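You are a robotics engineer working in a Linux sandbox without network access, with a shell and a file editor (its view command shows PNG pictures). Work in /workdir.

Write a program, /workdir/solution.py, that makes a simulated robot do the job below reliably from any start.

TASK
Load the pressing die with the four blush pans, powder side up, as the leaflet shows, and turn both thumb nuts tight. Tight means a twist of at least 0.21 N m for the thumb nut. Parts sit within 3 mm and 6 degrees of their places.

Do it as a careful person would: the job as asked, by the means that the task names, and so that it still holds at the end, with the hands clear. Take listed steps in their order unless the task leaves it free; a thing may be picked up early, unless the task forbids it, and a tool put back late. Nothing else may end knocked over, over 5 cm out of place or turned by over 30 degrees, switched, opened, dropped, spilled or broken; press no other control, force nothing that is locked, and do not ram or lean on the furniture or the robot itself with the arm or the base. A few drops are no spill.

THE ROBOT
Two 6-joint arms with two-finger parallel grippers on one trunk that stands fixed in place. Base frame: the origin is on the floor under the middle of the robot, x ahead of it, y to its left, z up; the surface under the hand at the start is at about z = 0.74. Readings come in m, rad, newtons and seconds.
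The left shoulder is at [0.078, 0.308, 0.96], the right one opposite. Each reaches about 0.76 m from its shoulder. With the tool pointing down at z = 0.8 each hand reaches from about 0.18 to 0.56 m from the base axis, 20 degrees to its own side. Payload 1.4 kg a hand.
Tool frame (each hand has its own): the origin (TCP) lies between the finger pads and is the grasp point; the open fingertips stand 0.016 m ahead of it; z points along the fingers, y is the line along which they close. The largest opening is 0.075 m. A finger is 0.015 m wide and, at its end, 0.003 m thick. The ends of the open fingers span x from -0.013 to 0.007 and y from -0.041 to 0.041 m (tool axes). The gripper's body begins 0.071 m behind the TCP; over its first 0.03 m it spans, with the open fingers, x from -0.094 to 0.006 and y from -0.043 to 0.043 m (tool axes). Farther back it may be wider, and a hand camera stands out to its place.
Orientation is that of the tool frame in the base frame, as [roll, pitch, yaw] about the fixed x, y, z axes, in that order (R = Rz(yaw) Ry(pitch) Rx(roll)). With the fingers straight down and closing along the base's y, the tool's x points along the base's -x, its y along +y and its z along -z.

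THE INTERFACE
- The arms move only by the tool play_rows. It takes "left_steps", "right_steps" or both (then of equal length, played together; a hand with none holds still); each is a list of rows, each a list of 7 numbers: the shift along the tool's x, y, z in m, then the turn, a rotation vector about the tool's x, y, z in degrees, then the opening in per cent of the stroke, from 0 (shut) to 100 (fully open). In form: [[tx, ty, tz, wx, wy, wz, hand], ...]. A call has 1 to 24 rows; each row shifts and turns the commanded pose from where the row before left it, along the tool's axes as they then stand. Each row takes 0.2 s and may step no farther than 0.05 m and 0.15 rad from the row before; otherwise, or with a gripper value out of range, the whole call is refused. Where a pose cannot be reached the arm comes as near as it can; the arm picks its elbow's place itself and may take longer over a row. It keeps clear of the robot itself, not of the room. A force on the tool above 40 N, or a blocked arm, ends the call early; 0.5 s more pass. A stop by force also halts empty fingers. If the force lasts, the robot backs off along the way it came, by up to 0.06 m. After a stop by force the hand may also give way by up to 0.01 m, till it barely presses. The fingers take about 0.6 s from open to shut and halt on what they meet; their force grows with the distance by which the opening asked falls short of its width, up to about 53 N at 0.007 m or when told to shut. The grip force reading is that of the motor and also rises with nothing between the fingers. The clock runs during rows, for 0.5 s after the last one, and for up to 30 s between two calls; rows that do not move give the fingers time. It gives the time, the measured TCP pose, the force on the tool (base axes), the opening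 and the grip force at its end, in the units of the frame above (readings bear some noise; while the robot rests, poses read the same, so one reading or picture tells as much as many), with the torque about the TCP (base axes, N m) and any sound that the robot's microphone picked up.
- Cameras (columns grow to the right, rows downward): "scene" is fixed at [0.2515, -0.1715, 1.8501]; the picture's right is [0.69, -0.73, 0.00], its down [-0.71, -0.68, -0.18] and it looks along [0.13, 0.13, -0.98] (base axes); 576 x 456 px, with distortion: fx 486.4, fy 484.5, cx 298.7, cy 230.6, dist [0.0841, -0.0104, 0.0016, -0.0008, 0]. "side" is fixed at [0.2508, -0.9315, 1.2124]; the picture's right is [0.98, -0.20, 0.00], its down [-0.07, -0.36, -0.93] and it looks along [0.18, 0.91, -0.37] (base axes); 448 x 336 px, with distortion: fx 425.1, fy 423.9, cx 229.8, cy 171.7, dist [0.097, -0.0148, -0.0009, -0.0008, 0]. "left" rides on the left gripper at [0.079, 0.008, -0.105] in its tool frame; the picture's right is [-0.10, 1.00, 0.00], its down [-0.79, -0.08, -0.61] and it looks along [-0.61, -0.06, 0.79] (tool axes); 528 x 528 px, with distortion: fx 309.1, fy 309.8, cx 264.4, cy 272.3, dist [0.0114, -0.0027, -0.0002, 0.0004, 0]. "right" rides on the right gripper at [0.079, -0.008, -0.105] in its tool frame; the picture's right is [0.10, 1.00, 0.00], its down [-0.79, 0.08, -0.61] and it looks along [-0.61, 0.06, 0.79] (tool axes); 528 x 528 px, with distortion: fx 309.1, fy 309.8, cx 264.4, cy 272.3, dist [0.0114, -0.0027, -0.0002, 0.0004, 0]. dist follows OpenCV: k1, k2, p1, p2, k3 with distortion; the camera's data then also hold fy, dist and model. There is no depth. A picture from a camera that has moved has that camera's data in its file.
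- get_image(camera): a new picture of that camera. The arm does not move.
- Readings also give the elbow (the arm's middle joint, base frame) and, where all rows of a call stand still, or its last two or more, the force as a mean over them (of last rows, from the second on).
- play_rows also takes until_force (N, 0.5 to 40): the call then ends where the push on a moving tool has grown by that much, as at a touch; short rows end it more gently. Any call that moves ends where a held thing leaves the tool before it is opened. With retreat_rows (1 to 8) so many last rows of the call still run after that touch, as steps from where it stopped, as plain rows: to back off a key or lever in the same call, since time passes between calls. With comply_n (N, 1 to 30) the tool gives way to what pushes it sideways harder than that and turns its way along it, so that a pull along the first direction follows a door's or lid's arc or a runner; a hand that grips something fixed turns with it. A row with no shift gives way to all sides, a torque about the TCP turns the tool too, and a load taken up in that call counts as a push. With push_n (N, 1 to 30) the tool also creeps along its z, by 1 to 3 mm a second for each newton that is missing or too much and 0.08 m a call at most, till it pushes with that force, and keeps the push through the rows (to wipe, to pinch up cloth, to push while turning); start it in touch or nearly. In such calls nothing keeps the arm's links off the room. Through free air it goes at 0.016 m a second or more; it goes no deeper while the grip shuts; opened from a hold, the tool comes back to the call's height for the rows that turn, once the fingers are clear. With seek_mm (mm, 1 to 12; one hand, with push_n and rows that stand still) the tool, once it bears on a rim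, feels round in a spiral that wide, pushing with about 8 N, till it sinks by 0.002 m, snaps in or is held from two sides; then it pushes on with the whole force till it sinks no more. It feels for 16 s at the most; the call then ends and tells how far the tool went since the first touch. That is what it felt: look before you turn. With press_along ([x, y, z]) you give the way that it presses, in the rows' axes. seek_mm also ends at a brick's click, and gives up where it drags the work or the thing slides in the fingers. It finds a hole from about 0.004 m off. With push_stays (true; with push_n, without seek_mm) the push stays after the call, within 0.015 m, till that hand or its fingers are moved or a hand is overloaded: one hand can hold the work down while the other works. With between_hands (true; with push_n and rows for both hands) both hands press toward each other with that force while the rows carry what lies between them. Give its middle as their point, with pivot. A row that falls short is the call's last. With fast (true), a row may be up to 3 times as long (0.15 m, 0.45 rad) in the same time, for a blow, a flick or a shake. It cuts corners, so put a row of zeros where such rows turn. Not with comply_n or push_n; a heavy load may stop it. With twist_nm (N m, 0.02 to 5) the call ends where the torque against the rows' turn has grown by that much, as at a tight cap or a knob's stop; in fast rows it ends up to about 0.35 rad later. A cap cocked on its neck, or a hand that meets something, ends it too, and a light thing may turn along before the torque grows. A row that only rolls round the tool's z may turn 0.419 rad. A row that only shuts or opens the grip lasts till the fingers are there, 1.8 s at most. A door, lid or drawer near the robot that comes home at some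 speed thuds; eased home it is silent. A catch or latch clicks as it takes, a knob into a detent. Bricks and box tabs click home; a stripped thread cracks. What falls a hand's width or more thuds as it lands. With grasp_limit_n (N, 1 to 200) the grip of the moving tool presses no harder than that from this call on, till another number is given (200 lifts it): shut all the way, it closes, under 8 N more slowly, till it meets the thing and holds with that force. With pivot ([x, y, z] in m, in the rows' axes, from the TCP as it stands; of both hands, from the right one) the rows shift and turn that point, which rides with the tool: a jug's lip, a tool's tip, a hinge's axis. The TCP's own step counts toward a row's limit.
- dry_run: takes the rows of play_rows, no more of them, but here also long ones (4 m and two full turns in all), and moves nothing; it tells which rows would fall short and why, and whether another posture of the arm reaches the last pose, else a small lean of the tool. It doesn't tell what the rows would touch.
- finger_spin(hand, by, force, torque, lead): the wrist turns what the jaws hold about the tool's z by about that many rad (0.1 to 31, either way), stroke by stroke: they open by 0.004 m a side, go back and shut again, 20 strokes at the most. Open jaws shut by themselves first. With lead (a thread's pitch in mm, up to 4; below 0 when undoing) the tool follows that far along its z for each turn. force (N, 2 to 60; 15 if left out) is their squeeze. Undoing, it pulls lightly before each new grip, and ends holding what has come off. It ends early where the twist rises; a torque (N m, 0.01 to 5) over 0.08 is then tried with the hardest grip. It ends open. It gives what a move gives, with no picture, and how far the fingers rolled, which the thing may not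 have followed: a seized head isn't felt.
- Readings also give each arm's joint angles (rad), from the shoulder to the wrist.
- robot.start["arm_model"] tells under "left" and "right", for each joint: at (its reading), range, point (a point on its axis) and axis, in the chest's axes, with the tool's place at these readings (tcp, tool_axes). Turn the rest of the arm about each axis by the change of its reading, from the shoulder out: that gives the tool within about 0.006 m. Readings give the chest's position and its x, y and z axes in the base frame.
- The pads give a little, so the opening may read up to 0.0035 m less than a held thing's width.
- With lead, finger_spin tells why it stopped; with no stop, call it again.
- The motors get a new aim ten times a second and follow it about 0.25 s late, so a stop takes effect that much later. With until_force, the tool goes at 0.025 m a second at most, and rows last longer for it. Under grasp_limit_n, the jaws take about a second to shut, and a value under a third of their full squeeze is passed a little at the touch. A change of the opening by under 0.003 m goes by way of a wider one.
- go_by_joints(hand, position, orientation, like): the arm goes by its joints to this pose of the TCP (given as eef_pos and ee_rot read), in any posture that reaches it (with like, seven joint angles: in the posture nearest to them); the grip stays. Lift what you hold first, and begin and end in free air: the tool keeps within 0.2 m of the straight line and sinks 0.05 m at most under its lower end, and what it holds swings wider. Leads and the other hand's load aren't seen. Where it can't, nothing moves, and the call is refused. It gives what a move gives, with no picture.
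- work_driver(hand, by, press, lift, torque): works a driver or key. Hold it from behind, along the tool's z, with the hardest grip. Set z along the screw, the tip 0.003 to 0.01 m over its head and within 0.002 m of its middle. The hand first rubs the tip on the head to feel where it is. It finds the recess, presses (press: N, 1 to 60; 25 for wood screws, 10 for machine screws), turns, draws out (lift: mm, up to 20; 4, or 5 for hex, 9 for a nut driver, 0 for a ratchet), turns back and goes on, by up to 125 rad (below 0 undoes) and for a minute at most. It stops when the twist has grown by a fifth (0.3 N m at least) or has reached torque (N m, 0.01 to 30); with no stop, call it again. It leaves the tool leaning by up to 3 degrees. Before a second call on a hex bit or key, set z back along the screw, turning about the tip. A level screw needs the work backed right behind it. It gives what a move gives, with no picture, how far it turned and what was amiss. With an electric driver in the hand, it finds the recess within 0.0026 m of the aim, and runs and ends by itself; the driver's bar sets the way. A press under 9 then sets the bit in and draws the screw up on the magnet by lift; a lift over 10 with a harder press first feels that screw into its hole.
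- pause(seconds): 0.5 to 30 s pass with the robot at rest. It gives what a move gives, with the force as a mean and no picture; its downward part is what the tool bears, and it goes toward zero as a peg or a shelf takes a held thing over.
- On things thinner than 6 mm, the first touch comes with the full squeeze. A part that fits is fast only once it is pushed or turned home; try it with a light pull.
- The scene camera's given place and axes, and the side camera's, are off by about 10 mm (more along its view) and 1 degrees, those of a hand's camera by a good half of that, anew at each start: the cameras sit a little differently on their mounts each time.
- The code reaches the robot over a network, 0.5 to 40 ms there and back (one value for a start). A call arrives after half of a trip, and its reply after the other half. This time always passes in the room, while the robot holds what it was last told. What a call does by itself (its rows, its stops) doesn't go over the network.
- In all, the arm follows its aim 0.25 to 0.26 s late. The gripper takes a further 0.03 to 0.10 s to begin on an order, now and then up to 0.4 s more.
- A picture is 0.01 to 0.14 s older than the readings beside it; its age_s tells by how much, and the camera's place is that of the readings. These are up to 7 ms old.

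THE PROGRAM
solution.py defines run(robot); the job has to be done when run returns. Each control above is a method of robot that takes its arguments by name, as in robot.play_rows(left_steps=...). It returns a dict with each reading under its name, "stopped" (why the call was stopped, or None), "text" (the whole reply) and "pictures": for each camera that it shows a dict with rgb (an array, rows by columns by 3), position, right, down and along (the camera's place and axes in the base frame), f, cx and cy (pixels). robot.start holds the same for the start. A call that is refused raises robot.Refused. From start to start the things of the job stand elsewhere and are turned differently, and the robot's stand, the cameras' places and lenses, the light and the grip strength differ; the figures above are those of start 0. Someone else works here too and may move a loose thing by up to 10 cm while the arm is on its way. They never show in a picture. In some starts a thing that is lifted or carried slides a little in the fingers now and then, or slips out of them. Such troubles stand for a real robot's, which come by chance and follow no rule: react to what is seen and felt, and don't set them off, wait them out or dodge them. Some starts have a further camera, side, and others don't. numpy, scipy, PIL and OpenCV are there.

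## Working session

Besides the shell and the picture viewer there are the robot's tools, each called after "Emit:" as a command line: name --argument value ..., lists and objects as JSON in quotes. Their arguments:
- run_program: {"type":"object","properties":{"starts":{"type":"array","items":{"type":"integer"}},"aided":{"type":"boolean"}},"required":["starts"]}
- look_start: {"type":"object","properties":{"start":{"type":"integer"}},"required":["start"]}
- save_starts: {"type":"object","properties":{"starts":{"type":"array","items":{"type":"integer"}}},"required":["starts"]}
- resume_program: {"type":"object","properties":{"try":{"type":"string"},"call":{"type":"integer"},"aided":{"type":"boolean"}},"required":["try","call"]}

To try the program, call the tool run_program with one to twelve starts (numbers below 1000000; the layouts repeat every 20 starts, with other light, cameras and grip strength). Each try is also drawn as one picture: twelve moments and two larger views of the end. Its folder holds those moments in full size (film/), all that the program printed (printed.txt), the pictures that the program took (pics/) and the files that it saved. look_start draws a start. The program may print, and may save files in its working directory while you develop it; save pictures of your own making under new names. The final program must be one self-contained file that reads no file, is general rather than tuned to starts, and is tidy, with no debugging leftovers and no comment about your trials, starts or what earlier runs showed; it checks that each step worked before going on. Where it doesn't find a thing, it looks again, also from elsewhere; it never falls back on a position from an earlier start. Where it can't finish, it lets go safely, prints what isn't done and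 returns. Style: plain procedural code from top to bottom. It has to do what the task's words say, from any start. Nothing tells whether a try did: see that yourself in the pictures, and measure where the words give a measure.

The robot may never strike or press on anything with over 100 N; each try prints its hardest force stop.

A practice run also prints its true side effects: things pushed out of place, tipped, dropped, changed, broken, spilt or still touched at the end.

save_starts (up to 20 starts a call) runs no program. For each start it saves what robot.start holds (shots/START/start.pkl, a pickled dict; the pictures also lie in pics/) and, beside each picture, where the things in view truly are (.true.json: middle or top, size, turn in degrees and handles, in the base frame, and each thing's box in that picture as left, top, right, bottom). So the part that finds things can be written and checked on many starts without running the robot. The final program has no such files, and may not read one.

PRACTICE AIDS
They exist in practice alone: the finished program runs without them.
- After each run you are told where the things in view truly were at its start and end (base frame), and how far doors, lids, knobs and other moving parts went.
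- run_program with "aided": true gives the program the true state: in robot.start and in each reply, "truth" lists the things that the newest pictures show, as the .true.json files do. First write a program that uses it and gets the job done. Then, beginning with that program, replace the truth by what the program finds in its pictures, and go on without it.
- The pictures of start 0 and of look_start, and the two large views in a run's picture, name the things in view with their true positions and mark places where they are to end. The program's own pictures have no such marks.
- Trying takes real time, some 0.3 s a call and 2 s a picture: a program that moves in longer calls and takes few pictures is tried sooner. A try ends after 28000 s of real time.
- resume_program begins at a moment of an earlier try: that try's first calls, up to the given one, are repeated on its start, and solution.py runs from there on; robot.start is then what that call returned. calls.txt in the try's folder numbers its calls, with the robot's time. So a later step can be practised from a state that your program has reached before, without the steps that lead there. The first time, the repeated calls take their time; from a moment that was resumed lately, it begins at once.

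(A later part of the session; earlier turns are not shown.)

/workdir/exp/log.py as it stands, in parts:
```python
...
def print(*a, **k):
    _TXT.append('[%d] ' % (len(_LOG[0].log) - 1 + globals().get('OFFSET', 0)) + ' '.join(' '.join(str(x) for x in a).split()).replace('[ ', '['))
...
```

```bash
cd /workdir && cat > tmp/sheet2.py <<'E'
import sys,glob,cv2,json,numpy as np
def grid(ims,n):
    ims=ims+[np.zeros_like(ims[0])]*(-len(ims)%n)
    return np.vstack([np.hstack(ims[i:i+n]) for i in range(0,len(ims),n)])
def crop(f,box,s,lab):
    im=cv2.imread(f)[box[1]:box[3],box[0]:box[2]][::-1,::-1]
    im=np.ascontiguousarray(cv2.resize(im,None,fx=s,fy=s,interpolation=cv2.INTER_CUBIC))[::-1,::-1].copy()
    cv2.putText(im,lab,(2,11),0,.4,(0,255,255));return im
P=[];N=[];B=[]
for r in sys.argv[1:]:
    pics=sorted([f for f in glob.glob(r+'/pics/*.png') if '/000_' not in f],key=lambda f:int(f.split('/')[-1].split('_')[0]))
    calls=[l.split() for l in open(r+'/calls.txt')]
    gi=[int(c[0]) for c in calls if c[3]=='get_image'];assert len(gi)==len(pics),(len(gi),len(pics))
    name=r.split('start')[1];ks=[k for k in range(1,len(gi)-1) if gi[k]==gi[k-1]+1]
    print(name,[gi[k] for k in ks])
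    for k in ks: P.append(crop(pics[k+1],(200,195,330,335),1.15,'%s:%d'%(name,gi[k+1])))
    ys=[json.load(open(f[:-3]+'json'))['position'] for f in pics]
    k2=max(k for k in range(len(pics)) if np.linalg.norm(np.array(ys[k])-ys[-1])>.09)
    for k in (k2,len(pics)-1): N.append(crop(pics[k],(190,195,340,375),1.0,'%s:%d'%(name,gi[k])))
cv2.imwrite('tmp/a.png',grid(P,8));cv2.imwrite('tmp/b.png',np.uint8(255*(grid(N,8)/255)**.65))
E
python3 tmp/sheet2.py runs/036_start{1001,2002,3004,4005,5006,6009,7012,8016,9018,10008}
```

```text
1001 [218, 248, 294, 320]
2002 [256, 285, 338, 364]
3004 [220, 242, 273, 304]
4005 [211, 235, 285, 348]
5006 [382, 410, 443, 469]
6009 [213, 237, 286, 311]
7012 [442, 466, 519, 589]
8016 [262, 292, 317, 341]
9018 [209, 232, 268, 308]
10008 [299, 325, 394, 427]
```

View /workdir/tmp/a.png

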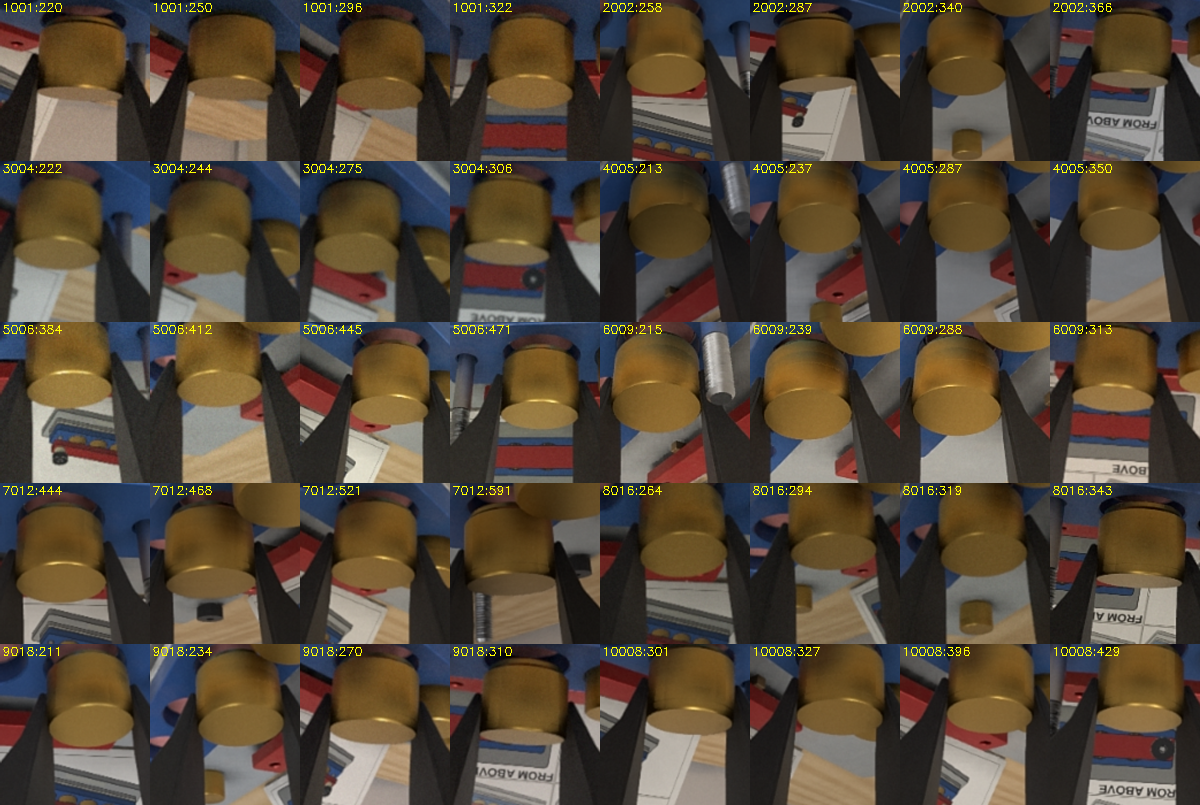

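View /workdir/tmp/b.png

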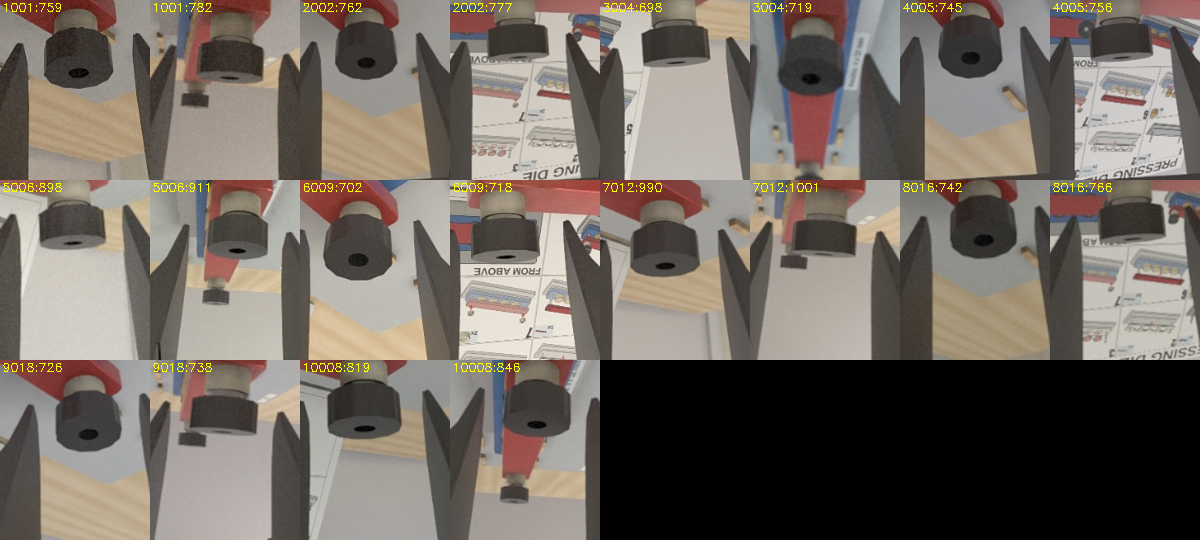

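```bash
cd /workdir && cat > tmp/sheet3.py <<'E'
import sys,glob,cv2,json,numpy as np
Y={0:-.06,4:-.06,6:-.01,8:-.01,11:-.01,17:-.01,2:.09,9:.09,10:.09,16:.09,5:.14,15:.14};P=[]
for r in sys.argv[1:]:
    pics=sorted([f for f in glob.glob(r+'/pics/*.png') if '/000_' not in f],key=lambda f:int(f.split('/')[-1].split('_')[0]))
    gi=[int(l.split()[0]) for l in open(r+'/calls.txt') if 'get_image' in l];n=int(r.split('start')[1])
    k1=min(k for k in range(1,len(gi)) if gi[k]==gi[k-1]+1);c=np.array([.545,Y.get(n%20,.04),.785])
    for k in range(k1-5,0,-1):
        j=json.load(open(pics[k][:-3]+'json'));d=c-j['position']
        if np.linalg.norm(d)<.26 and d@j['along']/np.linalg.norm(d)>.85: break
    im=cv2.resize(cv2.imread(pics[k])[:380][::-1,::-1],None,fx=.62,fy=.62,interpolation=cv2.INTER_AREA)
    im=np.uint8(255*(im/255)**.75);cv2.putText(im,'%d:%d'%(n,gi[k]),(2,11),0,.4,(0,255,255));P.append(im)
P+=[P[0]*0]*(-len(P)%4);cv2.imwrite('tmp/a.png',np.vstack([np.hstack(P[i:i+4]) for i in range(0,len(P),4)]))
E
python3 tmp/sheet3.py runs/036_start{1001,2002,3004,4005,5006,6009,7012,8016,9018,10008}; md5sum solution.py runs/036_start1001/solution.py; grep -ci 'dbg\|trial\|earlier run' solution.py
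```

```text
68a0b8f1bea1063b8425efe17fb401cb  solution.py
68a0b8f1bea1063b8425efe17fb401cb  runs/036_start1001/solution.py
0
```

View /workdir/tmp/a.png

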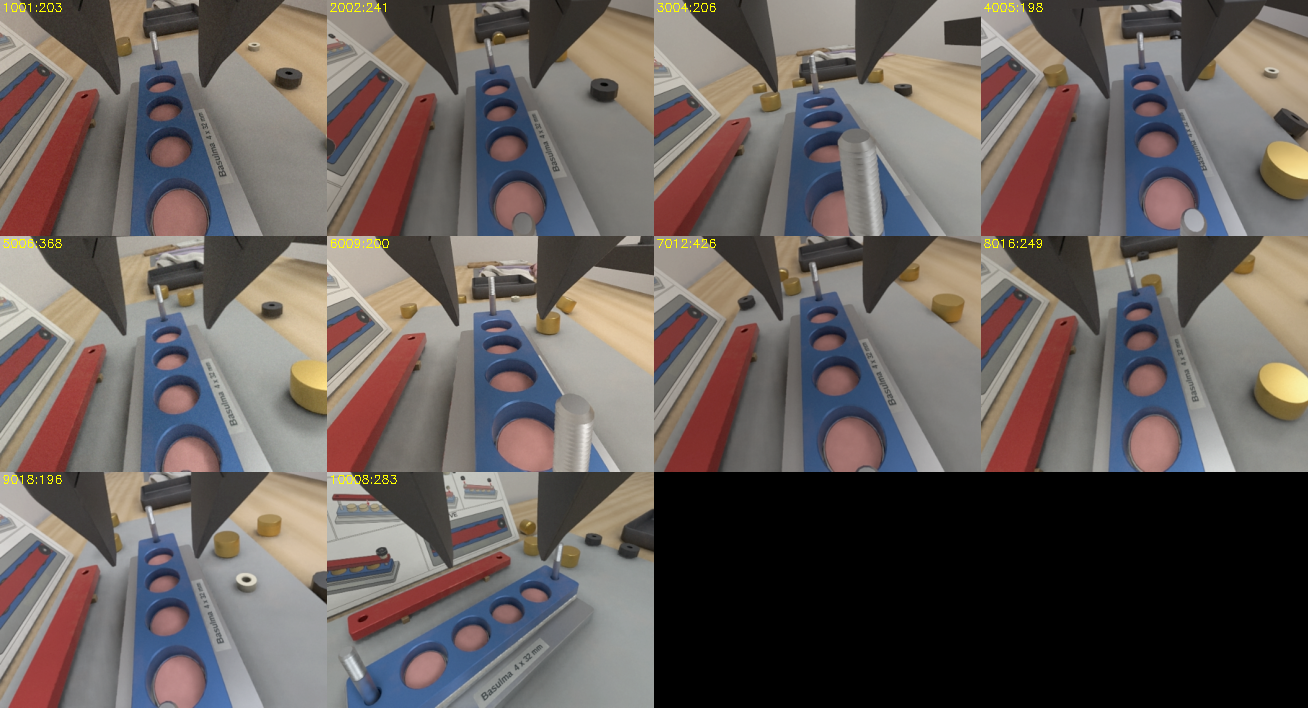

